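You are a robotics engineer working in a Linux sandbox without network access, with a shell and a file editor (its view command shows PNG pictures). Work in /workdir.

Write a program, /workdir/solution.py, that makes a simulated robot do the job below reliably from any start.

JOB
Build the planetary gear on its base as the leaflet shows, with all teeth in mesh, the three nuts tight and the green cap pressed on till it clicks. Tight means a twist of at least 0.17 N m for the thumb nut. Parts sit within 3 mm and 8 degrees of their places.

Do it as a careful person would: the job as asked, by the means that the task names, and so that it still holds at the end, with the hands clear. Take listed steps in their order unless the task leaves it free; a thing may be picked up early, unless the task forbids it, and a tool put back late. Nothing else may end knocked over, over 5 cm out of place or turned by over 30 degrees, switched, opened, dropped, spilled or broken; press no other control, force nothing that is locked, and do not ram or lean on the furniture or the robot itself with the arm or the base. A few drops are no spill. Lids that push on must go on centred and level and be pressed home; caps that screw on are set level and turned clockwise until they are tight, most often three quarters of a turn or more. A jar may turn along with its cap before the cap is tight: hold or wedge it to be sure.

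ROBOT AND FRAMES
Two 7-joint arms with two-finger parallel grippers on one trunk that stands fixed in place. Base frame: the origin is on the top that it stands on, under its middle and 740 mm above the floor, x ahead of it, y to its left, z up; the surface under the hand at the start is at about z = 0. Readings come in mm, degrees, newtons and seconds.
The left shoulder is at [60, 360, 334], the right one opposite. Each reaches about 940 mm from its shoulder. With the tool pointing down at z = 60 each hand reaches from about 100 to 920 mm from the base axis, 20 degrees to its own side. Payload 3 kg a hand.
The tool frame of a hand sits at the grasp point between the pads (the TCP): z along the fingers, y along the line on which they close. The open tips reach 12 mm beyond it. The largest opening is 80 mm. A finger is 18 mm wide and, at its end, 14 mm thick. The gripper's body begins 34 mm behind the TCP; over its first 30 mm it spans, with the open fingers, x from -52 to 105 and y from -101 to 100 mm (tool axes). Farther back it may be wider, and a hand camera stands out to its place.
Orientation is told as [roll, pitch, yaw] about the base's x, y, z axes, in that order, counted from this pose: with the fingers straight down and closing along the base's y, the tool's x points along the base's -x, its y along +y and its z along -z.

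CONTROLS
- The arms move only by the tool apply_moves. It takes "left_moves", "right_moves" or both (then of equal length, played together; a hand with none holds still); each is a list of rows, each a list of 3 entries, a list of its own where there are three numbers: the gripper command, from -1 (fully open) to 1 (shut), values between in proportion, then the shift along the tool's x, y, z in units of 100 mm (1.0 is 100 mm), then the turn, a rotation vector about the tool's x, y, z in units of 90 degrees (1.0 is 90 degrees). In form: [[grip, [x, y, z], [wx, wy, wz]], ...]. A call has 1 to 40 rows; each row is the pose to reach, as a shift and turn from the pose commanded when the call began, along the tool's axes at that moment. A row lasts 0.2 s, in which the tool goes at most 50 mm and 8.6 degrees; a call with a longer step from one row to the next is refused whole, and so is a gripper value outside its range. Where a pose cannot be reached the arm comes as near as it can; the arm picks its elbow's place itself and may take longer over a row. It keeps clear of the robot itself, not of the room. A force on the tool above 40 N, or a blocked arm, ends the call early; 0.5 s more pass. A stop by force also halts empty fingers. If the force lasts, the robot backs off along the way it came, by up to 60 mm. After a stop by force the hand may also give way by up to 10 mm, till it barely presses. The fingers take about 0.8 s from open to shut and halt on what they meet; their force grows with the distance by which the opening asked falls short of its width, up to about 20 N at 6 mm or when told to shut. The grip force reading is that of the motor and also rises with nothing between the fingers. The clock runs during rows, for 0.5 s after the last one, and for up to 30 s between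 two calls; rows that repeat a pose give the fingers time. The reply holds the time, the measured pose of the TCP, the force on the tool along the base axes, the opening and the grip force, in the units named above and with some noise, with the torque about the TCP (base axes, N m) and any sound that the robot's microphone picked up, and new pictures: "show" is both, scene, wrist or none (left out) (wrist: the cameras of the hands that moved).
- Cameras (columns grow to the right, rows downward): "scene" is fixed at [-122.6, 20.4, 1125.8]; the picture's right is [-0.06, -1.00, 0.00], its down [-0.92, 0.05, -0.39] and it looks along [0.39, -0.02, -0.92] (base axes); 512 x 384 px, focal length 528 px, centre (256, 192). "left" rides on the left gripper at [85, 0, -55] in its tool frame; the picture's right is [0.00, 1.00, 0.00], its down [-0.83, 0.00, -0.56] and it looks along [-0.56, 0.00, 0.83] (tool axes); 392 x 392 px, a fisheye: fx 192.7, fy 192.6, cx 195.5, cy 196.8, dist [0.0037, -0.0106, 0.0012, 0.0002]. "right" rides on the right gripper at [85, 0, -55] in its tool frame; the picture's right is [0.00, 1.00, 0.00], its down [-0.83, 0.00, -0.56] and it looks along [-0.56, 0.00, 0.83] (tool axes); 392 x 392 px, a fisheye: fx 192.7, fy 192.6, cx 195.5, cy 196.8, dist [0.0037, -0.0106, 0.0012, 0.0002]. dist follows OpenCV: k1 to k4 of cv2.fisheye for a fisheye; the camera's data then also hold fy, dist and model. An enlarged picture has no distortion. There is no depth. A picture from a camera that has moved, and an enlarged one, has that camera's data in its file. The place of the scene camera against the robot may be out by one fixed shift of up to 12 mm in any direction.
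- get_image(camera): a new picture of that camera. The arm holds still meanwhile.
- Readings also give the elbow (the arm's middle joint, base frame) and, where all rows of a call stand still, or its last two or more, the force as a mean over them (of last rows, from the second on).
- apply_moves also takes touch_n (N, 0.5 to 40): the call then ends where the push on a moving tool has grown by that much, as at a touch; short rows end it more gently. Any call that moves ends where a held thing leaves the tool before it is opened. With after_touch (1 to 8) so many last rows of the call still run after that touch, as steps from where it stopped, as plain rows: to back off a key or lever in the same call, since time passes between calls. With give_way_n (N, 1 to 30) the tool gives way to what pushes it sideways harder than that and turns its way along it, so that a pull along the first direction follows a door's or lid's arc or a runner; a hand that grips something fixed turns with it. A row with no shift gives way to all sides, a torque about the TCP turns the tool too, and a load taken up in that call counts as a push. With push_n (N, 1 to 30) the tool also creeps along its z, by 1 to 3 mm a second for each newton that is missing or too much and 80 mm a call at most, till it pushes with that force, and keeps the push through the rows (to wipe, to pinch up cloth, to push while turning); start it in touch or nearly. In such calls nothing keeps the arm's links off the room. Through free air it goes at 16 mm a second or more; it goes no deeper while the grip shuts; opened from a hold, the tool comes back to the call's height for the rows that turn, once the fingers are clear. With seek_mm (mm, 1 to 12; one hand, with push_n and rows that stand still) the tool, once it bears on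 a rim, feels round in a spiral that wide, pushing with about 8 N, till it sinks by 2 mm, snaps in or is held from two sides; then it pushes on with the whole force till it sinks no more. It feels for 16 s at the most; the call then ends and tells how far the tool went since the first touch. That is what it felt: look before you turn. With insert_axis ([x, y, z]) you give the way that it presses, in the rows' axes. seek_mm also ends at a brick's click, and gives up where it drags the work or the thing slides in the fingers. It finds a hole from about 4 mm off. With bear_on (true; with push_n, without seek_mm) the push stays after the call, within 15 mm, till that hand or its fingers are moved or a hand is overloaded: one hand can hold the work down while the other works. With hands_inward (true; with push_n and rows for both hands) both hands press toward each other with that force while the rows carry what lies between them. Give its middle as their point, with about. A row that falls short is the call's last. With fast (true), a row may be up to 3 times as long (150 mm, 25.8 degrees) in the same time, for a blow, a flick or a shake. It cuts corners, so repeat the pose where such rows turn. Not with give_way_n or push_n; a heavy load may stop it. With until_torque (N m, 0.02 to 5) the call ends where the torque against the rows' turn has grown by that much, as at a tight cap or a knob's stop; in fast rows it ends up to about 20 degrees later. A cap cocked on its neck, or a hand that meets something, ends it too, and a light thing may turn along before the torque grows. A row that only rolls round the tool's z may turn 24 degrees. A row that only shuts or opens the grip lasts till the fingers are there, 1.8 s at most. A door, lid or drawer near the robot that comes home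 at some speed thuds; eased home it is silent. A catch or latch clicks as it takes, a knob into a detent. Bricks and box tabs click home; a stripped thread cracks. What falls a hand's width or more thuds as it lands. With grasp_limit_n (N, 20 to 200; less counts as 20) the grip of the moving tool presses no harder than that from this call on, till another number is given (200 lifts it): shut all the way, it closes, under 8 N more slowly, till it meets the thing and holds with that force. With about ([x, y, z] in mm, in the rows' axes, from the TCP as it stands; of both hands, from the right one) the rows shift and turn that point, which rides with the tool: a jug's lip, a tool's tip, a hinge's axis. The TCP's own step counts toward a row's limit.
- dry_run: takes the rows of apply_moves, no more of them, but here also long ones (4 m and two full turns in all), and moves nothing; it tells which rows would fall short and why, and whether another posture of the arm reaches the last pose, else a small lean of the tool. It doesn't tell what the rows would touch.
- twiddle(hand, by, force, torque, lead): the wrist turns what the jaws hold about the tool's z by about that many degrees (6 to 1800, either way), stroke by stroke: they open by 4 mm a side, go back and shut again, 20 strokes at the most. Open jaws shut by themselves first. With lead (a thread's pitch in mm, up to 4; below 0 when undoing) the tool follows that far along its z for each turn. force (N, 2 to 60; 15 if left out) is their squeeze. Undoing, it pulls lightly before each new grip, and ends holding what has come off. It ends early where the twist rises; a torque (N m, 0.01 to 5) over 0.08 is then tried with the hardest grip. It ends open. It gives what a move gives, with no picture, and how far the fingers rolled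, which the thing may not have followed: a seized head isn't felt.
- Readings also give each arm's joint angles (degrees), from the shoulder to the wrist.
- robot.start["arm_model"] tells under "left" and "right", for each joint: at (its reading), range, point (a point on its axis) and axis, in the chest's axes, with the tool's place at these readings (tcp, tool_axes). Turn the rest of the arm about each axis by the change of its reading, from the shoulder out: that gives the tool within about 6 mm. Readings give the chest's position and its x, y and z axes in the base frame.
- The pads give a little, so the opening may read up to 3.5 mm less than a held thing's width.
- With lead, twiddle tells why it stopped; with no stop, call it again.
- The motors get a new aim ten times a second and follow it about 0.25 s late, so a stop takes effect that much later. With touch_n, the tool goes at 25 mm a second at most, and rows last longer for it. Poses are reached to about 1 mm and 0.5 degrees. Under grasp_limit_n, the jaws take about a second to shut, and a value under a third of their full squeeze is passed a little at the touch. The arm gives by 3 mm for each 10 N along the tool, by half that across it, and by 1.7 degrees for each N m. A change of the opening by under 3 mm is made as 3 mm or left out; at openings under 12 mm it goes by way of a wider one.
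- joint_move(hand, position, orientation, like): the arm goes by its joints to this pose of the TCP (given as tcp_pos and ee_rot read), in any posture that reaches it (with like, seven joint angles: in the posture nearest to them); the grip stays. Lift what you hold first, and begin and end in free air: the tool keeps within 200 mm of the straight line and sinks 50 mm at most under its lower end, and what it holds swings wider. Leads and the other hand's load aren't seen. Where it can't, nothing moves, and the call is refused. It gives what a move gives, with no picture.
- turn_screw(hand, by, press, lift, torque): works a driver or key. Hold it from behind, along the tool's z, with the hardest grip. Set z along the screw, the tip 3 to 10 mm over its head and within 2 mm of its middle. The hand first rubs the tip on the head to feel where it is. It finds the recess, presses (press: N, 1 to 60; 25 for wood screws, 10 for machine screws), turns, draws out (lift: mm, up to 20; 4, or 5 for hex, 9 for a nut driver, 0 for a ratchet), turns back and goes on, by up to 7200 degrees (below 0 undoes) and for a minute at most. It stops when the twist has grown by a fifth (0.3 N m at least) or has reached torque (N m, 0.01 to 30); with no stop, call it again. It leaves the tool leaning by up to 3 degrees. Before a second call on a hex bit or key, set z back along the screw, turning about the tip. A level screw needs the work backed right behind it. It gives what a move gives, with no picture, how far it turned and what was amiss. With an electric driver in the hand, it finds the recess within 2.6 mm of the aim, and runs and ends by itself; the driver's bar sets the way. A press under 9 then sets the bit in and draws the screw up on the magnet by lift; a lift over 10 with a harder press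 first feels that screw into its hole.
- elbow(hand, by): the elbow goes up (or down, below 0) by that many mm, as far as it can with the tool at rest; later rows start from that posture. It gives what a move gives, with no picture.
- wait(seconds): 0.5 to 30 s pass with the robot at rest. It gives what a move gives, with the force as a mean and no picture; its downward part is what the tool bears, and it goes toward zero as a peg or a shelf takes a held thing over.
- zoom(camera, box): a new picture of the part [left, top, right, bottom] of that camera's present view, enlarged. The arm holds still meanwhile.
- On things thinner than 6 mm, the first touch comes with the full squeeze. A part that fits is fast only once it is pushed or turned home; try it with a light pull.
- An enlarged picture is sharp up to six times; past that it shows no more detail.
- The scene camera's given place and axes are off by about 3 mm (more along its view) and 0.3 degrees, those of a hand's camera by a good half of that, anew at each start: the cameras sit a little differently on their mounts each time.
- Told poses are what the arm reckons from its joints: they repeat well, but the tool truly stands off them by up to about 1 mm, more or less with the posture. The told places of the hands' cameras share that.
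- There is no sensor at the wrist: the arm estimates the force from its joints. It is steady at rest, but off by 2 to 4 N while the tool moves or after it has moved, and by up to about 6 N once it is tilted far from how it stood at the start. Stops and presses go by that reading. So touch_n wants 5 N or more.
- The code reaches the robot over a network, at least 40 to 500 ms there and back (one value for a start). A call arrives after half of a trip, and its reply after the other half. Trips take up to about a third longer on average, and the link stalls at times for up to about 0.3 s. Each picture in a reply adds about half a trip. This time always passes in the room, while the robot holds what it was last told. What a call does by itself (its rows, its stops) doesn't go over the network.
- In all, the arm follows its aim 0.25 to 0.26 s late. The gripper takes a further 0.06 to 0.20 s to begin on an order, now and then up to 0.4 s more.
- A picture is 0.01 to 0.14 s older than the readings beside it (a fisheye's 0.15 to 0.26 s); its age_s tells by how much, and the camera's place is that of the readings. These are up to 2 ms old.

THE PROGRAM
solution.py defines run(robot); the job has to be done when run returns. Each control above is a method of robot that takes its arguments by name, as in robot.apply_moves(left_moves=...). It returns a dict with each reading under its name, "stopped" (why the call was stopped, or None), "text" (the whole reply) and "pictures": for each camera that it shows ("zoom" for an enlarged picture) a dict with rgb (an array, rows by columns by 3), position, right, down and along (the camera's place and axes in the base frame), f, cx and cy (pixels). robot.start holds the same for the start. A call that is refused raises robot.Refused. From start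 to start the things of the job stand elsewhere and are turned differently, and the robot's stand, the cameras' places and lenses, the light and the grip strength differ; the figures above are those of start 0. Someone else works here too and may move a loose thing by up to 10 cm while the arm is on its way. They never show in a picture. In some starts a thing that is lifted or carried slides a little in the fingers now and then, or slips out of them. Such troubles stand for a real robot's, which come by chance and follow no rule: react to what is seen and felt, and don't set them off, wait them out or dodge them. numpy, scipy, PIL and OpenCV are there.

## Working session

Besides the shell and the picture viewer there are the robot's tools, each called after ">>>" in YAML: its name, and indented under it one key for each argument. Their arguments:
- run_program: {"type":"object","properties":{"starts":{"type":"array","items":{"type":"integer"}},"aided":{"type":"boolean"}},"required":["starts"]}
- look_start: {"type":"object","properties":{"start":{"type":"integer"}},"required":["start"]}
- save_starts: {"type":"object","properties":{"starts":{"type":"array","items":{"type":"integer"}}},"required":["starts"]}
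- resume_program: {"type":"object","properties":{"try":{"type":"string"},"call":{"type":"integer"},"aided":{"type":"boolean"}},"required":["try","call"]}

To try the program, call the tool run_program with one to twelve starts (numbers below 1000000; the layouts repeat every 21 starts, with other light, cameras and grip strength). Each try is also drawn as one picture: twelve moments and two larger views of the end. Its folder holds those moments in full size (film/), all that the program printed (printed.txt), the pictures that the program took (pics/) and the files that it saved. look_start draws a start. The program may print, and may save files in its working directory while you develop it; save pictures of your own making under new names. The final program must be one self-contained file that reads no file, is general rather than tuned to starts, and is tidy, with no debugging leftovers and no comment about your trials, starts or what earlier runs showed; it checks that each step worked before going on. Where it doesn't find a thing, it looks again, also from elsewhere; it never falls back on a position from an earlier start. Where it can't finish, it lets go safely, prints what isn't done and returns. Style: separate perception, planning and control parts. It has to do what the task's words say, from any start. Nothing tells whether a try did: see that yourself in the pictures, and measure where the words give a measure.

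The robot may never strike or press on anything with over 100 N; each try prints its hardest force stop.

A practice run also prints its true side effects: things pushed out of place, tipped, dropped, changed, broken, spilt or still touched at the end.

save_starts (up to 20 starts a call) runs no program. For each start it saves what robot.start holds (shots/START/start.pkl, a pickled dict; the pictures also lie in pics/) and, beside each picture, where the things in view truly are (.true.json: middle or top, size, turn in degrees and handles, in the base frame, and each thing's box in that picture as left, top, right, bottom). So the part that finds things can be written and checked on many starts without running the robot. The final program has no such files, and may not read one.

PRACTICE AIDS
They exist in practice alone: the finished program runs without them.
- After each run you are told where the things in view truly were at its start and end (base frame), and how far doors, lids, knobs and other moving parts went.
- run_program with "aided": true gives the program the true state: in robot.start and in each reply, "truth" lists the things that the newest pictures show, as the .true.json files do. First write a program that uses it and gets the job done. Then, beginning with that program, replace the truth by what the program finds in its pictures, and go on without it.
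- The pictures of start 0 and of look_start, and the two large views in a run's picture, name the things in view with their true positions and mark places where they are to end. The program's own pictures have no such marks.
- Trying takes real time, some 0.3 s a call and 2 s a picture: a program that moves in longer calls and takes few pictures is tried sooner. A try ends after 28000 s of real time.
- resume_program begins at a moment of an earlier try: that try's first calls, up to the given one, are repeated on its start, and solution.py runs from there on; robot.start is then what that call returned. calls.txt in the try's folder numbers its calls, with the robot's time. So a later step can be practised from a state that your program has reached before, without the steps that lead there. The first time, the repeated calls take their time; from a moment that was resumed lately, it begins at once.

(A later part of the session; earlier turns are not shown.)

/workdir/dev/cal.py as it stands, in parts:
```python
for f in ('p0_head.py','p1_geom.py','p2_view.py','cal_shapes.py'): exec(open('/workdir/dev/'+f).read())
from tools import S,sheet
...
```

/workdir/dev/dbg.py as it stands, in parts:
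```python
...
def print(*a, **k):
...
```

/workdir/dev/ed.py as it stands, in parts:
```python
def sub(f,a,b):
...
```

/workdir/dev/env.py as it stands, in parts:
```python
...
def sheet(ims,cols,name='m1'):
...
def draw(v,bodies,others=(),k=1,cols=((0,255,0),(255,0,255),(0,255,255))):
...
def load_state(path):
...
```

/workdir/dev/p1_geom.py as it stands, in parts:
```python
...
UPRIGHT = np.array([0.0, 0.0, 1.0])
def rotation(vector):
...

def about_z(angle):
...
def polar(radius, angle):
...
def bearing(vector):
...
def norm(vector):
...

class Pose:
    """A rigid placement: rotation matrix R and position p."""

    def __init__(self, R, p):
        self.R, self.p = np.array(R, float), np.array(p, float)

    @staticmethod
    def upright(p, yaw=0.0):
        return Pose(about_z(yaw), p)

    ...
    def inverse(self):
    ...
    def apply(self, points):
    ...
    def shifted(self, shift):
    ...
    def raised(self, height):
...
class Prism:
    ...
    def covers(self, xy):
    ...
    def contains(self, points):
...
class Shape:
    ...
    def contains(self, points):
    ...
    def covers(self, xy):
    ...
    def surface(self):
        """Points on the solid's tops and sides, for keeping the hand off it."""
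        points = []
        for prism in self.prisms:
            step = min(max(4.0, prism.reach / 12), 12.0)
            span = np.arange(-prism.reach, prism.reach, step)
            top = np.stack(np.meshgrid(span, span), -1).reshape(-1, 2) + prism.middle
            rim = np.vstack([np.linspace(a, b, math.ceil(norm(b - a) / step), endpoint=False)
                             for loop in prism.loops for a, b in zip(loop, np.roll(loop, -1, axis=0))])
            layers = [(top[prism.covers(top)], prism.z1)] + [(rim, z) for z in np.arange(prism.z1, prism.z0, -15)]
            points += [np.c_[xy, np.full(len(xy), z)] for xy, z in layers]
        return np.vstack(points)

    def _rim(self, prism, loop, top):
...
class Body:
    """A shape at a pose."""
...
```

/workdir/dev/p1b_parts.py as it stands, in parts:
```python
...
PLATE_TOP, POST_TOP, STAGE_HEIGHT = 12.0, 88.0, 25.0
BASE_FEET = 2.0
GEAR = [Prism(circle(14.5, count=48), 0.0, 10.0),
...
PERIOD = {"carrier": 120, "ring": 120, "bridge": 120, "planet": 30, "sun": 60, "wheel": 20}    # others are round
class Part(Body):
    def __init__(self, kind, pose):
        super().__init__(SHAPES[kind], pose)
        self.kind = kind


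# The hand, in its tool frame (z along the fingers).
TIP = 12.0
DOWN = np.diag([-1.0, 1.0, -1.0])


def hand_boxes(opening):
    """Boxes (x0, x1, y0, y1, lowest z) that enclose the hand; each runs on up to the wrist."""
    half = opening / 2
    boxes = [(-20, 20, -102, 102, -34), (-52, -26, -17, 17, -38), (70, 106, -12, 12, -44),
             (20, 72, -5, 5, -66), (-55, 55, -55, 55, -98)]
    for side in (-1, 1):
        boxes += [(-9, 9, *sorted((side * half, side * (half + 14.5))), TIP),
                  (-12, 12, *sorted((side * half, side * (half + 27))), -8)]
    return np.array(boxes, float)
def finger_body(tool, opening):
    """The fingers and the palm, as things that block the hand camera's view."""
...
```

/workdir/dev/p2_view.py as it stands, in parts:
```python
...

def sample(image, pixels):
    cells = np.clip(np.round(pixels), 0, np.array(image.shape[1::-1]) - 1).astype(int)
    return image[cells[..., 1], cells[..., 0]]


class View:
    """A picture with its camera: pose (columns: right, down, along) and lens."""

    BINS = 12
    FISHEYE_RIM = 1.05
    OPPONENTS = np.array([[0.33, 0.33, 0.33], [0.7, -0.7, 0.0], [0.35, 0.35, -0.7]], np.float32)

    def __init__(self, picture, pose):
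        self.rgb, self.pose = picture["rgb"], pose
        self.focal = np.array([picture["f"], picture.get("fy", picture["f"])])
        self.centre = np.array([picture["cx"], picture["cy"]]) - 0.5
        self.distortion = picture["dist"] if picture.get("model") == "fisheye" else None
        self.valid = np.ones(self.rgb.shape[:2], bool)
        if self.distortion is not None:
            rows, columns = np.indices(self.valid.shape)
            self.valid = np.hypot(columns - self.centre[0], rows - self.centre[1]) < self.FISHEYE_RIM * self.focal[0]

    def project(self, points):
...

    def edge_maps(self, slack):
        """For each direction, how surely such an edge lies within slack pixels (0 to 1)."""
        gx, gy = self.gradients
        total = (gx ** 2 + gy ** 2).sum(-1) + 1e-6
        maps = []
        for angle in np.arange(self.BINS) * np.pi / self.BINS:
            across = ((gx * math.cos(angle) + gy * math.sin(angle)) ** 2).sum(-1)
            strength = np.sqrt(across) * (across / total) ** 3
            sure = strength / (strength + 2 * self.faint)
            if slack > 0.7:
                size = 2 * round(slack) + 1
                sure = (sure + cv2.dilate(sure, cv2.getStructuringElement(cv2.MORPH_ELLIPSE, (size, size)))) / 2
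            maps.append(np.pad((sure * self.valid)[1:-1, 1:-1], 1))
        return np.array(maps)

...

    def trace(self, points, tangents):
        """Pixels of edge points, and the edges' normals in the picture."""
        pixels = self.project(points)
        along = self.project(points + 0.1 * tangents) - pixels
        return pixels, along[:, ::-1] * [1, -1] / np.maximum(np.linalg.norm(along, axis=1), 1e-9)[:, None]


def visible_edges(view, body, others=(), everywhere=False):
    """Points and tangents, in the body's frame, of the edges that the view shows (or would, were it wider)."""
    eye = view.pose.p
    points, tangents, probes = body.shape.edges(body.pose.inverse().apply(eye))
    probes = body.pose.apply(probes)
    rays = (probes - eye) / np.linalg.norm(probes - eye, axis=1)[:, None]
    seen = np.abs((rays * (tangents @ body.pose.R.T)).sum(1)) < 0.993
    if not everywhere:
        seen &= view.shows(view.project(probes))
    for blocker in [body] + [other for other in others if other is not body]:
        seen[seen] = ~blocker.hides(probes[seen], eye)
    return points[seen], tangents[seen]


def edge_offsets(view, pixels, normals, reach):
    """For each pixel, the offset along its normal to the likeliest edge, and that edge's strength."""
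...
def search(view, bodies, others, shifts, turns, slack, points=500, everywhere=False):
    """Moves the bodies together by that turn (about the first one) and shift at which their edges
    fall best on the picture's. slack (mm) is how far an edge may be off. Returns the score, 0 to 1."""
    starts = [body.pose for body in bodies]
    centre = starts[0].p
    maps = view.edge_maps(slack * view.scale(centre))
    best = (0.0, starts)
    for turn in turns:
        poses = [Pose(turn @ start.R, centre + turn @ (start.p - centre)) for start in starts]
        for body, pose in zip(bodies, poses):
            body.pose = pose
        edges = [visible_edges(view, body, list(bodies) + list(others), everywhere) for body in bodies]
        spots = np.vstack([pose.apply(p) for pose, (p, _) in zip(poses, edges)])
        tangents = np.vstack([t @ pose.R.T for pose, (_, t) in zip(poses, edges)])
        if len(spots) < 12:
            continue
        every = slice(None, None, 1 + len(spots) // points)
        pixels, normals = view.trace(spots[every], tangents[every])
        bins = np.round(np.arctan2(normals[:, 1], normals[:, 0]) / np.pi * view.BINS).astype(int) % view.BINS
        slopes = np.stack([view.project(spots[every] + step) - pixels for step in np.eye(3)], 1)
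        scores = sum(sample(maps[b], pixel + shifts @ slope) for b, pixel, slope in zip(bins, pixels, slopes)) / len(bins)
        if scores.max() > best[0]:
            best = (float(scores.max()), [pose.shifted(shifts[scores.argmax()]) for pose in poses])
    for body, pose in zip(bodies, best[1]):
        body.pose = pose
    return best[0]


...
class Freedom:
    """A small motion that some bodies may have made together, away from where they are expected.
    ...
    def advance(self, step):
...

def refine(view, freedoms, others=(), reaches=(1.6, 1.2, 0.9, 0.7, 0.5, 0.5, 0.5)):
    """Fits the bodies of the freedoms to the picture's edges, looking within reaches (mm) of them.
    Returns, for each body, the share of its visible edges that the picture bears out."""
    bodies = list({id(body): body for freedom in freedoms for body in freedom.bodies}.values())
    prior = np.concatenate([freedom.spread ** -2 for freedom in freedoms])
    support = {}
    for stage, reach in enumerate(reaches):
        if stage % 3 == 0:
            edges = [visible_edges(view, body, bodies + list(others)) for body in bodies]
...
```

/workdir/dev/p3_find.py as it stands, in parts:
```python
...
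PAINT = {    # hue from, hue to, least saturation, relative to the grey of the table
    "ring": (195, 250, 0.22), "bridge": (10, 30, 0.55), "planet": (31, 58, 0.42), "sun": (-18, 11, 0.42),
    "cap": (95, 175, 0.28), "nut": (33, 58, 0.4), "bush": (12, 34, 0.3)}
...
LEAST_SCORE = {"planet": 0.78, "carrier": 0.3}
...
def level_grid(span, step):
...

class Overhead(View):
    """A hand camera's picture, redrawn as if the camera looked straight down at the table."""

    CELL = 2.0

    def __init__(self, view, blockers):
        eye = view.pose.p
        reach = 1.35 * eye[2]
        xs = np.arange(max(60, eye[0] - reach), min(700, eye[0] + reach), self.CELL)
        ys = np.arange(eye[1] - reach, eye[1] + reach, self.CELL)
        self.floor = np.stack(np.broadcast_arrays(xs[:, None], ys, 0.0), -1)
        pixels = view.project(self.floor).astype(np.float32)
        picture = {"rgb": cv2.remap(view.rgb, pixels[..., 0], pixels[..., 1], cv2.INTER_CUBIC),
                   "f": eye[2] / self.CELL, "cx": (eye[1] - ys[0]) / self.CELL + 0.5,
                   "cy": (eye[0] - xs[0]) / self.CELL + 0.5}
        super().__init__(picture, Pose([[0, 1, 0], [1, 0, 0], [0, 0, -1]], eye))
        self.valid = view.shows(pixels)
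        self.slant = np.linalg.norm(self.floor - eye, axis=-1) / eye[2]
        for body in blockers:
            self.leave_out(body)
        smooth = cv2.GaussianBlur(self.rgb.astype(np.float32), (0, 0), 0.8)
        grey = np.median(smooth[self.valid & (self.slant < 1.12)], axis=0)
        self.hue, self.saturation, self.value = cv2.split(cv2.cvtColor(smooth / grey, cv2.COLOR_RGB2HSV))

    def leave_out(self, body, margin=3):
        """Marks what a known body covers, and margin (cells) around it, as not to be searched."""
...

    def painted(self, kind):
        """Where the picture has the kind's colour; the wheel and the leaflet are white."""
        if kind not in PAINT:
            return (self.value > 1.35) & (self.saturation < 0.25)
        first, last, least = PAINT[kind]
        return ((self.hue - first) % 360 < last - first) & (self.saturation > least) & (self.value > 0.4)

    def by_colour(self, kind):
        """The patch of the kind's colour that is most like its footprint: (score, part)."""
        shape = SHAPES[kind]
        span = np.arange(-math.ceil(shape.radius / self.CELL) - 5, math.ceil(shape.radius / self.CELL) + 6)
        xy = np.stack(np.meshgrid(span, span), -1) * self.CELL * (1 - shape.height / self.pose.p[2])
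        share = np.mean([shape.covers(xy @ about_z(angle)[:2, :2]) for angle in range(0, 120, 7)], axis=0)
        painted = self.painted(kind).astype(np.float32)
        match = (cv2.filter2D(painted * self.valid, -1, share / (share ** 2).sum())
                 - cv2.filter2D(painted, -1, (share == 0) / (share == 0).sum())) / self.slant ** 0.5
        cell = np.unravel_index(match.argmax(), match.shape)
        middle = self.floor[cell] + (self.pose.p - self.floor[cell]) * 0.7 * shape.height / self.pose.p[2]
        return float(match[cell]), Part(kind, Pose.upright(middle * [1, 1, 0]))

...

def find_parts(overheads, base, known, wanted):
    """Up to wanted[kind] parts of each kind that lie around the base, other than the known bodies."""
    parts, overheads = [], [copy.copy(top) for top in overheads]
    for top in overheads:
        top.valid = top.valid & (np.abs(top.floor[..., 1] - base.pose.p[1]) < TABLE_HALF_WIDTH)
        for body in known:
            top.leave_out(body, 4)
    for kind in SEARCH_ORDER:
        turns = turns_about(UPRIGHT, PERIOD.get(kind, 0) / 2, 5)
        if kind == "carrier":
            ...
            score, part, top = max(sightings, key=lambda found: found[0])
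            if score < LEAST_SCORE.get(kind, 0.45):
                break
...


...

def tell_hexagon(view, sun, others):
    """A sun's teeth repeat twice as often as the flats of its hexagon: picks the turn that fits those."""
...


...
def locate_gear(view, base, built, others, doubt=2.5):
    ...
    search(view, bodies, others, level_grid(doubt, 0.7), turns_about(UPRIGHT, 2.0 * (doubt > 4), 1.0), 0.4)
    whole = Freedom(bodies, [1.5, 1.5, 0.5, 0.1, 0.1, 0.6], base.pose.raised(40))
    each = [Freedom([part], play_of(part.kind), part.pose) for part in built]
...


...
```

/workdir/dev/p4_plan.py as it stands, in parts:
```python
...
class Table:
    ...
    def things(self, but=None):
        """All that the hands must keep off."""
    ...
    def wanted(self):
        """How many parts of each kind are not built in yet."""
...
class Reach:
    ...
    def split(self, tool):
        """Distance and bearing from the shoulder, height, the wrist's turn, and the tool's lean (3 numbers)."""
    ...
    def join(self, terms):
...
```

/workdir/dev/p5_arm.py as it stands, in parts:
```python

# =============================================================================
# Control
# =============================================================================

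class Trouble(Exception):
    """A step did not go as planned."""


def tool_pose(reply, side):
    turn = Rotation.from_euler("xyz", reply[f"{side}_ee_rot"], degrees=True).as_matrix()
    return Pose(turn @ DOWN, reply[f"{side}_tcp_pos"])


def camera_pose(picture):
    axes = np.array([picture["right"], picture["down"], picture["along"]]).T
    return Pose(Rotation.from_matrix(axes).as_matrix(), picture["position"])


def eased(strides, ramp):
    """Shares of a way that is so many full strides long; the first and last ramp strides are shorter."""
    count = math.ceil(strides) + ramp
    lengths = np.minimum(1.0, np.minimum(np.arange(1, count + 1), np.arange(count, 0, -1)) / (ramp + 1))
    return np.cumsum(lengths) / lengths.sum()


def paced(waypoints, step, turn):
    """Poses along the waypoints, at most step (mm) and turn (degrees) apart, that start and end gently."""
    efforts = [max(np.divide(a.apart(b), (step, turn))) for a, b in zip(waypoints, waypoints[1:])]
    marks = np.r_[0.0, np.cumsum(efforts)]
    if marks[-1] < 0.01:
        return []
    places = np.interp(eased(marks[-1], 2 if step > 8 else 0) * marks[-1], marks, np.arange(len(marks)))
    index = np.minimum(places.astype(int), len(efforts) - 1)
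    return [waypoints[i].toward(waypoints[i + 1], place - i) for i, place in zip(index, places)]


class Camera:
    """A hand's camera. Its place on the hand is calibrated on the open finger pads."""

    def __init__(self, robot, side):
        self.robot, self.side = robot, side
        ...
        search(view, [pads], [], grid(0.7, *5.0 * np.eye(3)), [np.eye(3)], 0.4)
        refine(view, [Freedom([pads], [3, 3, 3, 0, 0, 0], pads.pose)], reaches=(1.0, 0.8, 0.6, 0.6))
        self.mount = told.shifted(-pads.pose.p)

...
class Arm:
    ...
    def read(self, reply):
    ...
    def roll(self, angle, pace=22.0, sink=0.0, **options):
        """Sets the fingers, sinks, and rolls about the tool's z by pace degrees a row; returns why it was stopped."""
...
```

```bash
cd /workdir; cp -r dev dev_bak2; cd dev; cat ed.py; python3 - <<'E'
from ed import sub
# ---- geometry
sub('p1_geom.py','''        """Points on the solid's tops and sides, for keeping the hand off it."""''','''        """Points on the solid's tops and sides, for keeping the hand off it."""''')
sub('p1_geom.py','''            layers = [(top[prism.covers(top)], prism.z1)] + [(rim, z) for z in np.arange(prism.z1, prism.z0, -15)]
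            points += [np.c_[xy, np.full(len(xy), z)] for xy, z in layers]
        return np.vstack(points)
''','''            heights = np.linspace(prism.z0, prism.z1, 2 + int((prism.z1 - prism.z0) / 20))
            layers = [(top[prism.covers(top)], prism.z1)] + [(rim, z) for z in heights]
            points += [np.c_[xy, np.full(len(xy), z)] for xy, z in layers]
        return np.vstack(points)

    @cached_property
    def core(self):
        """Some points inside the solid."""
        span = np.linspace(-self.radius, self.radius, 21)
        points = np.array(list(itertools.product(np.arange(1.0, self.height, 2.0), span, span)))[:, ::-1]
        return thinned(points[self.contains(points)], 40)
''')
sub('p1_geom.py','''class Pose:
''','''def thinned(rows, most):
    return rows[np.unique(np.linspace(0, len(rows) - 1, most).astype(int))] if len(rows) else rows


class Pose:
''')
sub('p1b_parts.py','BASE_FEET = 2.0','BASE_FEET = 2.25')
sub('p1b_parts.py','''        self.kind = kind

''','''        self.kind = kind

    @property
    def middle(self):
        return self.pose.apply(self.shape.height / 2 * UPRIGHT)

    @property
    def upright(self):
        return self.pose.tilt < 1.0

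    @property
    def astray(self):
        """Whether it does not simply stand on the table."""
        return not self.upright or self.pose.p[2] > 1.0

''')
# ---- view
sub('p2_view.py','''    """A picture with its camera: pose (columns: right, down, along) and lens."""''','''    """A picture with its camera: pose (columns: right, down, along), lens, and the bodies right in front of it."""''')
sub('p2_view.py','''    def __init__(self, picture, pose):
        self.rgb, self.pose = picture["rgb"], pose
''','''    def __init__(self, picture, pose, blockers=()):
        self.rgb, self.pose, self.blockers = picture["rgb"], pose, list(blockers)
''')
sub('p2_view.py','''    for blocker in [body] + [other for other in others if other is not body]:
''','''    for blocker in [body, *view.blockers] + [other for other in others if other is not body]:
''')
sub('p2_view.py','''    def trace(self, points, tangents):''','''    def bins(self, normals):
        """Which of the edge maps holds edges with these normals."""
        return np.round(np.arctan2(normals[:, 1], normals[:, 0]) / np.pi * self.BINS).astype(int) % self.BINS

    def trace(self, points, tangents):''')
sub('p2_view.py','''        bins = np.round(np.arctan2(normals[:, 1], normals[:, 0]) / np.pi * view.BINS).astype(int) % view.BINS
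        slopes = np.stack([view.project(spots[every] + step) - pixels for step in np.eye(3)], 1)
        scores = sum(sample(maps[b], pixel + shifts @ slope) for b, pixel, slope in zip(bins, pixels, slopes)) / len(bins)
''','''        slopes = np.stack([view.project(spots[every] + step) - pixels for step in np.eye(3)], 1)
        scores = sum(sample(maps[direction], pixel + shifts @ slope)
                     for direction, pixel, slope in zip(view.bins(normals), pixels, slopes)) / len(pixels)
''')
s=open('p2_view.py').read()
i=s.index('def refine(')
s=s[:i]+'''def refine(views, freedoms, others=(), reaches=(1.6, 1.2, 0.9, 0.7, 0.5, 0.5, 0.5)):
    """Fits the bodies of the freedoms to the pictures' edges, looking within reaches (mm) of them.
    Returns, for each body, the share of its visible edges that the pictures bear out."""
    bodies = list({id(body): body for freedom in freedoms for body in freedom.bodies}.values())
    prior = np.concatenate([freedom.spread ** -2 for freedom in freedoms])
    for stage, reach in enumerate(reaches):
        if stage % 3 == 0:
            edges = [(view, body, *visible_edges(view, body, bodies + list(others))) for view in views for body in bodies]
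        matrix = np.diag(prior)
        pull = -prior * np.concatenate([freedom.amount for freedom in freedoms])
        borne_out = {body: [] for body in bodies}
        for view, body, points, tangents in edges:
            if len(points) < 8:
                continue
            points = body.pose.apply(points)
            pixels, normals = view.trace(points, tangents @ body.pose.R.T)
            scale = view.scale(points.mean(0))
            window = max(reach * scale, 1.0 + reach)
            offsets, strength = edge_offsets(view, pixels, normals, window)
            noise = max(0.3, 0.1 * scale) * math.sqrt(max(1.0, len(points) / 80))
            weights = (np.clip(strength / view.faint - 0.5, 0, 3) / 3
                       / (1 + (offsets / (0.6 * window)) ** 2) ** 2 / noise ** 2)
            gain = np.stack([((view.project(points + 0.1 * step) - pixels) * normals).sum(1) * 10
                             for step in np.eye(3)], 1)
            slopes = np.concatenate([(freedom.slopes(points) * gain).sum(-1) * (body in freedom.bodies)
                                     for freedom in freedoms])
            matrix += slopes * weights @ slopes.T
            pull += slopes @ (weights * offsets)
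            borne_out[body] += list((strength > view.faint) & (np.abs(offsets) < max(0.9, 0.4 * scale)))
        for freedom, step in zip(freedoms, np.linalg.solve(matrix, pull).reshape(-1, 6)):
            freedom.advance(step)
    return {body: float(np.mean(shown or [0.0])) for body, shown in borne_out.items()}
'''
open('p2_view.py','w').write(s)
# ---- find
s=open('p3_find.py').read()
s=s.replace('refine(view, ','refine([view], ')
open('p3_find.py','w').write(s)
sub('p3_find.py','''class Overhead(View):''','''class Colours:
    """A picture's hue, saturation and value, relative to the grey of those pixels that are marked as plain."""

    def __init__(self, rgb, plain):
        smooth = cv2.GaussianBlur(rgb.astype(np.float32), (0, 0), 0.8)
        grey = np.median(smooth[plain], axis=0) + 1e-3
        self.hue, self.saturation, self.value = cv2.split(cv2.cvtColor(smooth / grey, cv2.COLOR_RGB2HSV))

    def painted(self, kind):
        """Where the picture has the kind's colour; the wheel and the leaflet are white."""
        if kind not in PAINT:
            return (self.value > 1.35) & (self.saturation < 0.25)
        first, last, least = PAINT[kind]
        return ((self.hue - first) % 360 < last - first) & (self.saturation > least) & (self.value > 0.4)


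class Overhead(View):''')
sub('p3_find.py','''        for body in blockers:
            self.leave_out(body)
        smooth = cv2.GaussianBlur(self.rgb.astype(np.float32), (0, 0), 0.8)
        grey = np.median(smooth[self.valid & (self.slant < 1.12)], axis=0)
        self.hue, self.saturation, self.value = cv2.split(cv2.cvtColor(smooth / grey, cv2.COLOR_RGB2HSV))
''','''        for body in blockers + view.blockers:
            self.leave_out(body)
        self.painted = Colours(self.rgb, self.valid & (self.slant < 1.12)).painted
''')
sub('p3_find.py','''    def painted(self, kind):
        """Where the picture has the kind's colour; the wheel and the leaflet are white."""
        if kind not in PAINT:
            return (self.value > 1.35) & (self.saturation < 0.25)
        first, last, least = PAINT[kind]
        return ((self.hue - first) % 360 < last - first) & (self.saturation > least) & (self.value > 0.4)

    def by_colour''','''    def by_colour''')
sub('p3_find.py','''def find_parts(overheads, base, known, wanted):
    """Up to wanted[kind] parts of each kind that lie around the base, other than the known bodies."""''','''def find_parts(overheads, base, known, wanted, strictness=1.0):
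    """Up to wanted[kind] parts of each kind that lie around the base, other than the known bodies."""''')
sub('p3_find.py','if score < LEAST_SCORE.get(kind, 0.45):','if score < strictness * LEAST_SCORE.get(kind, 0.45):')
sub('p3_find.py','''def tell_hexagon(view, sun, others):''','''def tell_hexagon(view, sun, others):''')
sub('p3_find.py','[1.5, 1.5, 0.5, 0.1, 0.1, 0.6]','[1.5, 1.5, 0.2, 0.06, 0.06, 0.6]')
s=open('p3_find.py').read()
s+='''

# =============================================================================
# Perception: parts that have fallen
# =============================================================================

STEEPEST = {"bush": 90, "carrier": 50, "ring": 40, "bridge": 40}    # others may lie on their heads


class Ground:
    """The height of the upright bodies around a place; thin pins and posts are left out."""

    CELL = 1.5

    def __init__(self, bodies, centre, reach):
        span = np.arange(-reach, reach, self.CELL)
        places = np.stack([*np.meshgrid(span + centre[0], span + centre[1]), np.zeros((len(span),) * 2)], -1)
        heights = np.zeros(places.shape[:2], np.float32)
        for body in bodies:
            for prism in body.shape.prisms if body.pose.tilt < 1.0 else ():
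                covered = prism.covers(body.pose.inverse().apply(places)[..., :2])
                heights[covered] = np.maximum(heights[covered], body.pose.p[2] + prism.z1)
        self.corner, self.heights = places[0, 0, :2], cv2.erode(heights, np.ones((5, 5), np.uint8))

    def rest(self, points, places):
        """For each place, the shift that takes the points there and lets them lie on the ground."""
        under = sample(self.heights, (places[:, None, :2] + points[:, :2] - self.corner) / self.CELL)
        return np.c_[places[:, :2], (under - points[:, 2]).max(1)]


def attitudes(kind, step):
    """Rotations, about step degrees apart, that cover the ways in which a part of the kind may lie."""
    period = {"planet": 30, "sun": 30, "wheel": 1}.get(kind, PERIOD.get(kind, 1))
    for tilt in np.arange(0, STEEPEST.get(kind, 180) + 1, step):
        headings = np.linspace(0, 360, max(1, round(360 * math.sin(math.radians(tilt)) / step)), endpoint=False)
        for heading, yaw in itertools.product(headings, np.arange(0, period, step)):
            yield rotation(polar(tilt, heading)) @ about_z(yaw)


def paint_map(view, kind):
    """Where a close picture may show a part of the kind."""
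    if kind not in PAINT:
        return view.valid
    dullness = view.rgb.min(-1) / (view.rgb.max(-1) + 1.0)
    return Colours(view.rgb, dullness >= np.percentile(dullness, 75)).painted(kind)


def resting_poses(views, part, ground, span):
    """For each attitude, the likeliest pose at which the part rests within span of its middle: (score, pose)."""
    step = 2.5 if span > 20 else 1.5
    places = part.middle + np.array([shift for shift in level_grid(span, step) if norm(shift) <= span])
    slack = step / 2 + part.shape.radius / 30
    maps = [(view.edge_maps(slack * view.scale(part.middle)), paint_map(view, part.kind)) for view in views]
    half, rims = part.shape.height / 2 * UPRIGHT, thinned(part.shape.rims[0], 120)
    for attitude in attitudes(part.kind, 15 if part.shape.radius < 30 else 10):
        lying = Pose(attitude, -attitude @ half)
        shifts = ground.rest(lying.apply(rims), places)
        body, scores = Body(part.shape, lying.shifted(shifts.mean(0))), 0.0
        for view, (edges, paint) in zip(views, maps):
            points, tangents = (thinned(rows, 110) for rows in visible_edges(view, body, everywhere=True))
            directions = view.bins(view.trace(body.pose.apply(points), tangents @ attitude.T)[1])
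            pixels = view.project(shifts[:, None] + lying.apply(np.vstack([points, part.shape.core])))
            on_edges = sample(edges, pixels[:, :len(points)], directions).sum(1) / max(len(points), 20)
            scores += on_edges * (1 + sample(paint, pixels[:, len(points):]).mean(1))
        yield scores.max(), lying.shifted(shifts[scores.argmax()])


def locate_fallen(views, part, others, span):
    """Fits a part that may lie anyhow, on anything, within span of where it is thought to be. Returns its support."""
    ground = Ground(others, part.middle, span + part.shape.radius + 30)
    poses = [pose for _, pose in sorted(resting_poses(views, part, ground, span), key=lambda found: -found[0])]
    paints, fits = [paint_map(view, part.kind) for view in views], []
    for pose in poses[:24]:
        part.pose = pose
        free = Freedom([part], [3, 3, 3, 8, 8, 8], Pose.upright(part.middle))
        support = refine(views, [free], others, (3.0, 2.5, 2.0, 1.6, 1.2, 0.9, 0.7, 0.5, 0.5))[part]
        core = part.pose.apply(part.shape.core)
        colour = max(sample(paint, view.project(core)).mean() for view, paint in zip(views, paints))
        fits.append((support * min(1.0, 0.3 + colour), part.pose))
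    support, part.pose = max(fits, key=lambda fit: fit[0])
    if part.pose.tilt < min(5.0, 120 / part.shape.radius):
        level = Pose.upright(part.middle * [1, 1, 0], part.pose.yaw)
        height = ground.rest(part.shape.rims[0] @ level.R.T, level.p[None])[0, 2]
        part.pose = level.raised(height if abs(height - part.pose.p[2]) < 2.5 else part.pose.p[2])
    if part.kind == "sun":
        tell_hexagon(views[0], part, others)
    return support
'''
open('p3_find.py','w').write(s)
sub('p2_view.py','''def sample(image, pixels):
    cells = np.clip(np.round(pixels), 0, np.array(image.shape[1::-1]) - 1).astype(int)
    return image[cells[..., 1], cells[..., 0]]
''','''def sample(image, pixels, *layers):
    """The image at the pixels; of a stack of images, the given layers."""
    rows, columns = (np.clip((pixels[..., 1 - axis] + 0.5).astype(int), 0, image.shape[axis - 2] - 1) for axis in (0, 1))
    return image[(*layers, rows, columns)]
''')
sub('p5_arm.py','refine(view, ','refine([view], ')
E
grep -n "sample(" p*.py | cut -c1-140
cat > render.py <<'E'
# synthetic pictures for offline tests
COL={'base':(105,95,95),'bush':(205,125,65),'carrier':(200,195,190),'ring':(85,115,170),'planet':(190,145,45),'sun':(175,50,50),'bridge':(220,115,50),'nut':(165,125,40),'wheel':(225,215,205),'cap':(50,130,70)}
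_C={}
def cloud(shape,d):
    if (shape,d) in _C: return _C[shape,d]
    P=[];N=[]
    for pr in shape.prisms:
        if not pr.seen: continue
        s=np.arange(-pr.reach,pr.reach,d); g=np.stack(np.meshgrid(s,s),-1).reshape(-1,2)+pr.middle; g=g[pr.covers(g)]
        for z,n in((pr.z1,1),(pr.z0,-1)): P.append(np.c_[g,np.full(len(g),z)]); N.append(np.tile([0,0,n],(len(g),1)))
        zs=np.arange(pr.z0,pr.z1,d)
        for loop in pr.loops:
            for a,b in zip(loop,np.roll(loop,-1,0)):
                l=np.linspace(a,b,max(1,math.ceil(norm(b-a)/d)),endpoint=False); n=np.array([(b-a)[1],-(b-a)[0],0])/norm(b-a)
                P.append(np.c_[np.tile(l,(len(zs),1)),np.repeat(zs,len(l))]); N.append(np.tile(n,(len(l)*len(zs),1)))
    _C[shape,d]=(np.vstack(P).astype(np.float32),np.vstack(N).astype(np.float32)); return _C[shape,d]
def render(eye,target,half,bodies,rng):
    z=(target-eye)/norm(target-eye); x=np.cross(z,[0.3,0.2,1.]); x/=norm(x); R=np.array([x,np.cross(z,x),z]).T
    f=196*norm(target-eye)/half; W=392
    pic=dict(rgb=np.zeros((W,W,3),np.uint8),f=f,cx=196,cy=196); v=View(pic,Pose(R,eye))
    im=np.tile(np.float32([165,152,138]),(W*W,1)); zb=np.full(W*W,1e9,np.float32); light=np.array([.3,.25,.92])
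    d=0.25 if half>45 else 0.15
    for b in bodies:
        if not hasattr(b,'kind') or norm((b.pose.p-target)[:2])>half*1.8+b.shape.radius: continue
        P,N=cloud(b.shape,d if b.kind!='base' else 0.2); P=b.pose.apply(P); N=N@b.pose.R.T
        k=(((eye-P)*N).sum(1)>0)&(np.abs(P[:,:2]-target[:2]).max(1)<half*1.7+30); P,N=P[k],N[k]
        px=np.round(v.project(P)).astype(int); k=((px>=0)&(px<W)).all(1); P,N,px=P[k],N[k],px[k]
        dep=np.linalg.norm(P-eye,axis=1); idx=px[:,1]*W+px[:,0]; o=np.argsort(-dep); idx,dep,N=idx[o],dep[o],N[o]
        k=dep<zb[idx]; idx,dep,N=idx[k],dep[k],N[k]
        im[idx]=np.outer(0.6+0.45*np.clip(N@light,0,1),COL[b.kind]); zb[idx]=dep
    im=cv2.medianBlur(im.reshape(W,W,3),3); im=cv2.GaussianBlur(im,(0,0),0.9)+rng.normal(0,2.5,(W,W,3))
    pic['rgb']=np.clip(im,0,255).astype(np.uint8)
    return View(pic,Pose(rotation(rng.normal(0,.1,3))@R,eye+rng.normal(0,.3,3)))
E
cat > /tmp/h1.py <<'E'
exec(open('/workdir/dev/env.py').read())
def load(f):
    d=pickle.load(open(f,'rb')); return View(d['pic'],Pose(*d['pose']),[finger_body(Pose(*d['fingers'][0]),d['fingers'][1])])
ims=[]
def case(run,S,ns,kind,at,span):
    T,P,names,steps=load_state(f'/workdir/runs/{run}/{S}.pkl')
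    views=[load(glob.glob(f'/workdir/runs/{run}/L{n}*.pkl')[0]) for n in ns]
    part=Part(kind,Pose.upright(at)); others=[b for b in T.things() if norm((b.pose.p-at)[:2])<200 and not(getattr(b,'kind','')==kind and b in T.loose)]
    t0=time.time(); s=locate_fallen(views,part,others,span); print(run,ns,kind,f'support {s:.2f}',part.middle,f'tilt {part.pose.tilt:.1f}',f'{time.time()-t0:.1f}s')
    for v in views: ims.append(draw(v,[part],others,k=1))
import os
print([os.path.basename(f) for f in sorted(glob.glob('/workdir/runs/017_start25/S*'))],[os.path.basename(f) for f in sorted(glob.glob('/workdir/runs/017_start29/S*'))][-9:])
S25=os.path.basename(sorted(glob.glob('/workdir/runs/017_start25/S*'))[1])[:-4]
case('017_start25',S25,['0050','0052'],'carrier',np.array([320,-20,0.]),70)
case('017_start25',S25,['0062','0073'],'carrier',np.array([322,0,0.]),16)
case('017_start29','S0477',['0500','0502'],'nut',np.array([255,-47,0.]),70)
case('017_start29','S0574',['0582'],'nut',np.array([300,30,0.]),16)
sheet(ims,4)
E
python3 /tmp/h1.py
```

```text
def sub(f,a,b):
    s=open('/workdir/dev/'+f).read(); assert s.count(a)==1,(f,a,s.count(a)); open('/workdir/dev/'+f,'w').write(s.replace(a,b))
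p2_view.py:7:def sample(image, pixels, *layers):
p2_view.py:41:        return ((pixels >= margin) & (pixels <= size - 1 - margin)).all(-1) & sample(self.valid, pixels)
p2_view.py:137:        scores = sum(sample(maps[direction], pixel + shifts @ slope)
p3_find.py:107:            scores += sign * sample(np.pad((top.painted("leaflet") & top.valid)[1:-1, 1:-1], 1), pixels).mean(1)
p3_find.py:253:        under = sample(self.heights, (places[:, None, :2] + points[:, :2] - self.corner) / self.CELL)
p3_find.py:289:            on_edges = sample(edges, pixels[:, :len(points)], directions).sum(1) / max(len(points), 20)
p3_find.py:290:            scores += on_edges * (1 + sample(paint, pixels[:, len(points):]).mean(1))
p3_find.py:304:        colour = max(sample(paint, view.project(core)).mean() for view, paint in zip(views, paints))
['S0010.pkl', 'S0035.pkl', 'S0056.pkl', 'S0068.pkl', 'S0079.pkl', 'S0091.pkl'] ['S0414.pkl', 'S0437.pkl', 'S0477.pkl', 'S0509.pkl', 'S0549.pkl', 'S0555.pkl', 'S0559.pkl', 'S0574.pkl', 'S0625.pkl']
017_start25 ['0050', '0052'] carrier support 0.85 [326.3   -3.23  20.74] tilt 20.1 79.4s
017_start25 ['0062', '0073'] carrier support 0.93 [326.59  -3.58  20.43] tilt 21.2 14.3s
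017_start29 ['0500', '0502'] nut support 0.57 [306.63 -78.83  82.32] tilt 56.3 13.3s
017_start29 ['0582'] nut support 0.87 [296.48  33.62   2.2 ] tilt 0.0 1.6s
```

View /workdir/pics/m1.png

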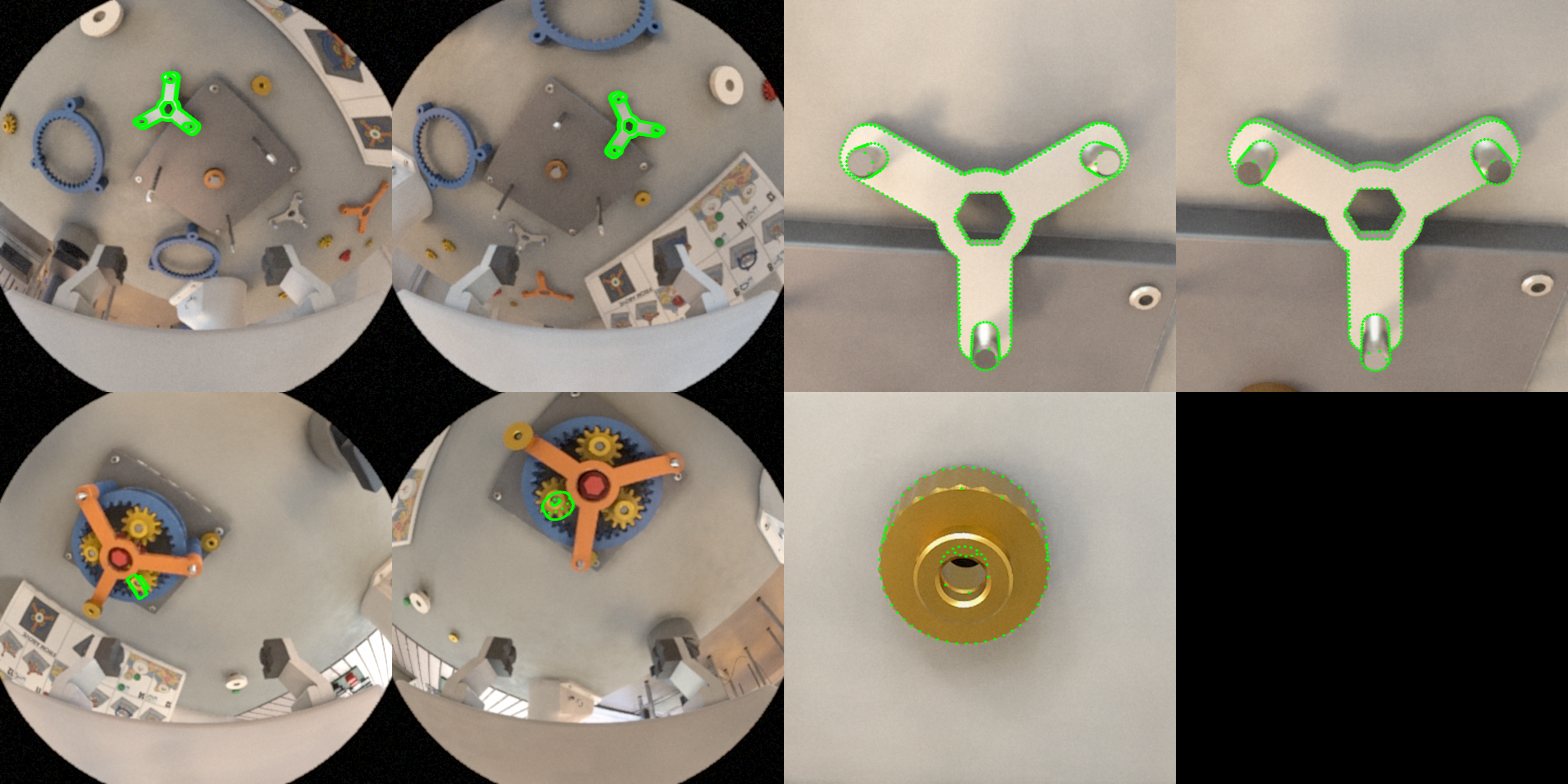

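```bash
cd /workdir/dev; python3 - <<'E'
from ed import sub
sub('p2_view.py','''    def edge_maps(self, slack):
        """For each direction, how surely such an edge lies within slack pixels (0 to 1)."""''','''    def edge_maps(self, slack, weights=None):
        """For each direction, how surely such an edge lies within slack pixels (0 to 1)."""''')
sub('p2_view.py','''        for angle in np.arange(self.BINS) * np.pi / self.BINS:
''','''        for angle, weight in zip(np.arange(self.BINS) * np.pi / self.BINS, weights or [1] * self.BINS):
''')
sub('p2_view.py','''            sure = strength / (strength + 2 * self.faint)
            if slack > 0.7:
                size = 2 * round(slack) + 1
                sure = (sure + cv2.dilate(sure, cv2.getStructuringElement(cv2.MORPH_ELLIPSE, (size, size)))) / 2
''','''            sure = weight * strength / (strength + 2 * self.faint)
            if slack > 0.7:
                sure = (sure + widened(sure, slack)) / 2
''')
sub('p2_view.py','''class View:
''','''def widened(image, radius):
    return cv2.dilate(image, cv2.getStructuringElement(cv2.MORPH_ELLIPSE, (2 * round(radius) + 1,) * 2))


class View:
''')
s=open('p3_find.py').read()
i=s.index('def paint_map(')
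s=s[:i]+'''class Clues:
    """The edges and the paint in a picture that may be a fallen part's; what the other bodies explain counts less."""

    def __init__(self, view, part, others, slack):
        self.view, scale = view, view.scale(part.middle)
        explained = np.zeros((view.BINS, *view.valid.shape), np.float32)
        lookalikes = np.zeros(view.valid.shape, np.float32)
        for body in others:
            points, tangents = visible_edges(view, body, others)
            pixels, normals = view.trace(body.pose.apply(points), tangents @ body.pose.R.T)
            columns, rows = np.clip(np.round(pixels), 0, len(lookalikes) - 1).astype(int).T
            for turn in (-1, 0, 1):
                explained[(view.bins(normals) + turn) % view.BINS, rows, columns] = 1
            if {part.kind, getattr(body, "kind", "")} <= {"planet", "nut"} and len(pixels):
                cv2.fillConvexPoly(lookalikes, cv2.convexHull(np.c_[columns, rows].astype(np.int32)), 1)
        self.edges = view.edge_maps(slack * scale, [1 - 0.7 * widened(layer, 1.3 * scale) for layer in explained])
        dullness = view.rgb.min(-1) / (view.rgb.max(-1) + 1.0)
        painted = Colours(view.rgb, dullness >= np.percentile(dullness, 75)).painted(part.kind)
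        self.paint = (painted if part.kind in PAINT else view.valid) * (1 - 0.5 * lookalikes)

    def scores(self, body, shifts):
        """How well the body would fit after each of the shifts."""
        view = self.view
        points, tangents = (thinned(rows, 100) for rows in visible_edges(view, body, everywhere=True))
        directions = view.bins(view.trace(body.pose.apply(points), tangents @ body.pose.R.T)[1])
        pixels = view.project(shifts[:, None] + body.pose.apply(np.vstack([points, body.shape.core])))
        on_edges = sample(self.edges, pixels[:, :len(points)], directions).sum(1) / max(len(points), 40)
        return on_edges * (0.5 + sample(self.paint, pixels[:, len(points):]).mean(1))

    def colour(self, part):
        return sample(self.paint, self.view.project(part.pose.apply(part.shape.core))).mean()


def resting_poses(clues, part, ground, places):
    """For each attitude, the likeliest pose at which the part rests with its middle over one of the places."""
    rims = thinned(part.shape.rims[0], 100)
    for attitude in attitudes(part.kind, 15 if part.shape.radius < 30 else 10):
        lying = Pose(attitude, -attitude @ (part.shape.height / 2 * UPRIGHT))
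        shifts = ground.rest(lying.apply(rims), places)
        body = Body(part.shape, lying.shifted(shifts.mean(0)))
        scores = sum(picture.scores(body, shifts - shifts.mean(0)) for picture in clues)
        yield scores.max(), lying.shifted(shifts[scores.argmax()])


def locate_fallen(views, part, others, span):
    """Fits a part that may lie anyhow, on anything, within span of where it is thought to be. Returns its support."""
    ground = Ground(others, part.middle, span + part.shape.radius + 30)
    step = 1.2 + math.sqrt(span * part.shape.radius) / 25
    places = part.middle + np.array([shift for shift in level_grid(span, step) if norm(shift) <= span])
    clues = [Clues(view, part, others, step / 2 + part.shape.radius / 30) for view in views]
    fits = []
    for _, part.pose in sorted(resting_poses(clues, part, ground, places), key=lambda found: -found[0])[:24]:
        free = Freedom([part], [3, 3, 2, 8, 8, 8], Pose.upright(part.middle))
        support = refine(views, [free], others, (3.0, 2.5, 2.0, 1.6, 1.2, 0.9, 0.7, 0.5, 0.5))[part]
        support *= min(1.0, 0.45 + max(picture.colour(part) for picture in clues))
        shown = sum(len(visible_edges(view, part, others)[0]) for view in views)
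        afloat = np.clip(abs(ground.gap(part)) - 1.0, 0, 5)
        fits.append(((support - 0.35 - 0.03 * afloat) * shown ** 0.5, support, part.pose))
    _, support, part.pose = max(fits, key=lambda fit: fit[0])
    if part.pose.tilt < min(5.0, 120 / part.shape.radius):
        part.pose = Pose.upright(part.middle - part.shape.height / 2 * UPRIGHT, part.pose.yaw)
        if abs(ground.gap(part)) < 2.5:
            part.pose = part.pose.raised(-ground.gap(part))
    if part.kind == "sun":
        tell_hexagon(views[0], part, others)
    return support
'''
open('p3_find.py','w').write(s)
sub('p3_find.py','''        return np.c_[places[:, :2], (under - points[:, 2]).max(1)]
''','''        return np.c_[places[:, :2], (under - points[:, 2]).max(1)]

    def gap(self, body):
        return -self.rest(body.pose.apply(body.shape.rims[0]), np.zeros((1, 3)))[0, 2]
''')
E
sed -i 's/^case(.017_start25.,S25,\[.0050/#&/' /tmp/h1.py; python3 /tmp/h1.py
cat > /tmp/h2.py <<'E'
exec(open('/workdir/dev/env.py').read()); exec(open('/workdir/dev/render.py').read())
rng=np.random.default_rng(int(sys.argv[1])); ims=[]
S=sorted(glob.glob('/workdir/runs/016_start13/S*.pkl'))
cases=[('bush',0,[0,20,90]),('carrier',1,[0,15,30]),('planet',4,[0,35,141,180]),('sun',6,[25,127]),('planet',10,[20,180]),('nut',15,[0,90,180,180]),('wheel',18,[53,90,180]),('cap',19,[52,90,180]),('ring',2,[12]),('bridge',14,[15])]
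for kind,k,tilts in cases[int(sys.argv[2])::2]:
  for tilt in tilts:
    T,P,names,steps=load_state(S[k]); part=next(p for p in T.loose if p.kind==kind); others=T.things(but=part)
    at=T.base.pose.p*[1,1,0]+polar(rng.uniform(20,130),rng.uniform(0,360))
    R=rotation(polar(tilt,rng.uniform(0,360)))@about_z(rng.uniform(0,360)); part.pose=Pose(R,at+[0,0,50])
    g=Ground(others,at,120); part.pose=part.pose.raised(-g.gap(part)); true=Part(kind,part.pose)
    part.pose=Pose.upright(true.middle*[1,1,0]+polar(rng.uniform(0,55),rng.uniform(0,360)))
    away=bearing(at-T.base.pose.p); t0=time.time(); out=[]
    for span in (70,6):
        c=part.middle; eyes=[c*[1,1,0]+polar(85,away+a)+[0,0,205] for a in(-50,50)]
        views=[render(e,c,span+part.shape.radius+10,others+[true],rng) for e in eyes]
        t1=time.time(); s=locate_fallen(views,part,[b for b in others if norm((b.pose.p-c)[:2])<250],span)
        ang=math.degrees(math.acos(np.clip(part.pose.R[:,2]@true.pose.R[:,2],-1,1)))
        out.append(f'sup {s:.2f} err {norm(part.middle-true.middle):5.1f} axis {ang:5.1f} {time.time()-t1:3.0f}s')
        if span==70: ims.append(draw(views[0],[part],others,k=1))
    print(kind,tilt,f'z {true.middle[2]:.0f} r {norm((true.middle-T.base.pose.p)[:2]):.0f}',' | '.join(out),flush=True)
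sheet(ims,5,'m'+str(2+int(sys.argv[2])))
E
export OMP_NUM_THREADS=1 OPENBLAS_NUM_THREADS=1; (timeout 540 python3 /tmp/h2.py 1 0 > /tmp/h2a.txt 2>&1 &) ; (timeout 540 python3 /tmp/h2.py 1 1 > /tmp/h2b.txt 2>&1 &); echo started
```

```text
['S0010.pkl', 'S0035.pkl', 'S0056.pkl', 'S0068.pkl', 'S0079.pkl', 'S0091.pkl'] ['S0414.pkl', 'S0437.pkl', 'S0477.pkl', 'S0509.pkl', 'S0549.pkl', 'S0555.pkl', 'S0559.pkl', 'S0574.pkl', 'S0625.pkl']
017_start25 ['0062', '0073'] carrier support 0.93 [326.59  -3.57  20.44] tilt 21.2 12.0s
017_start29 ['0500', '0502'] nut support 0.76 [240.04 -32.74  18.95] tilt 170.4 16.1s
017_start29 ['0582'] nut support 0.84 [296.51  33.57   5.92] tilt 179.4 1.7s
started
```

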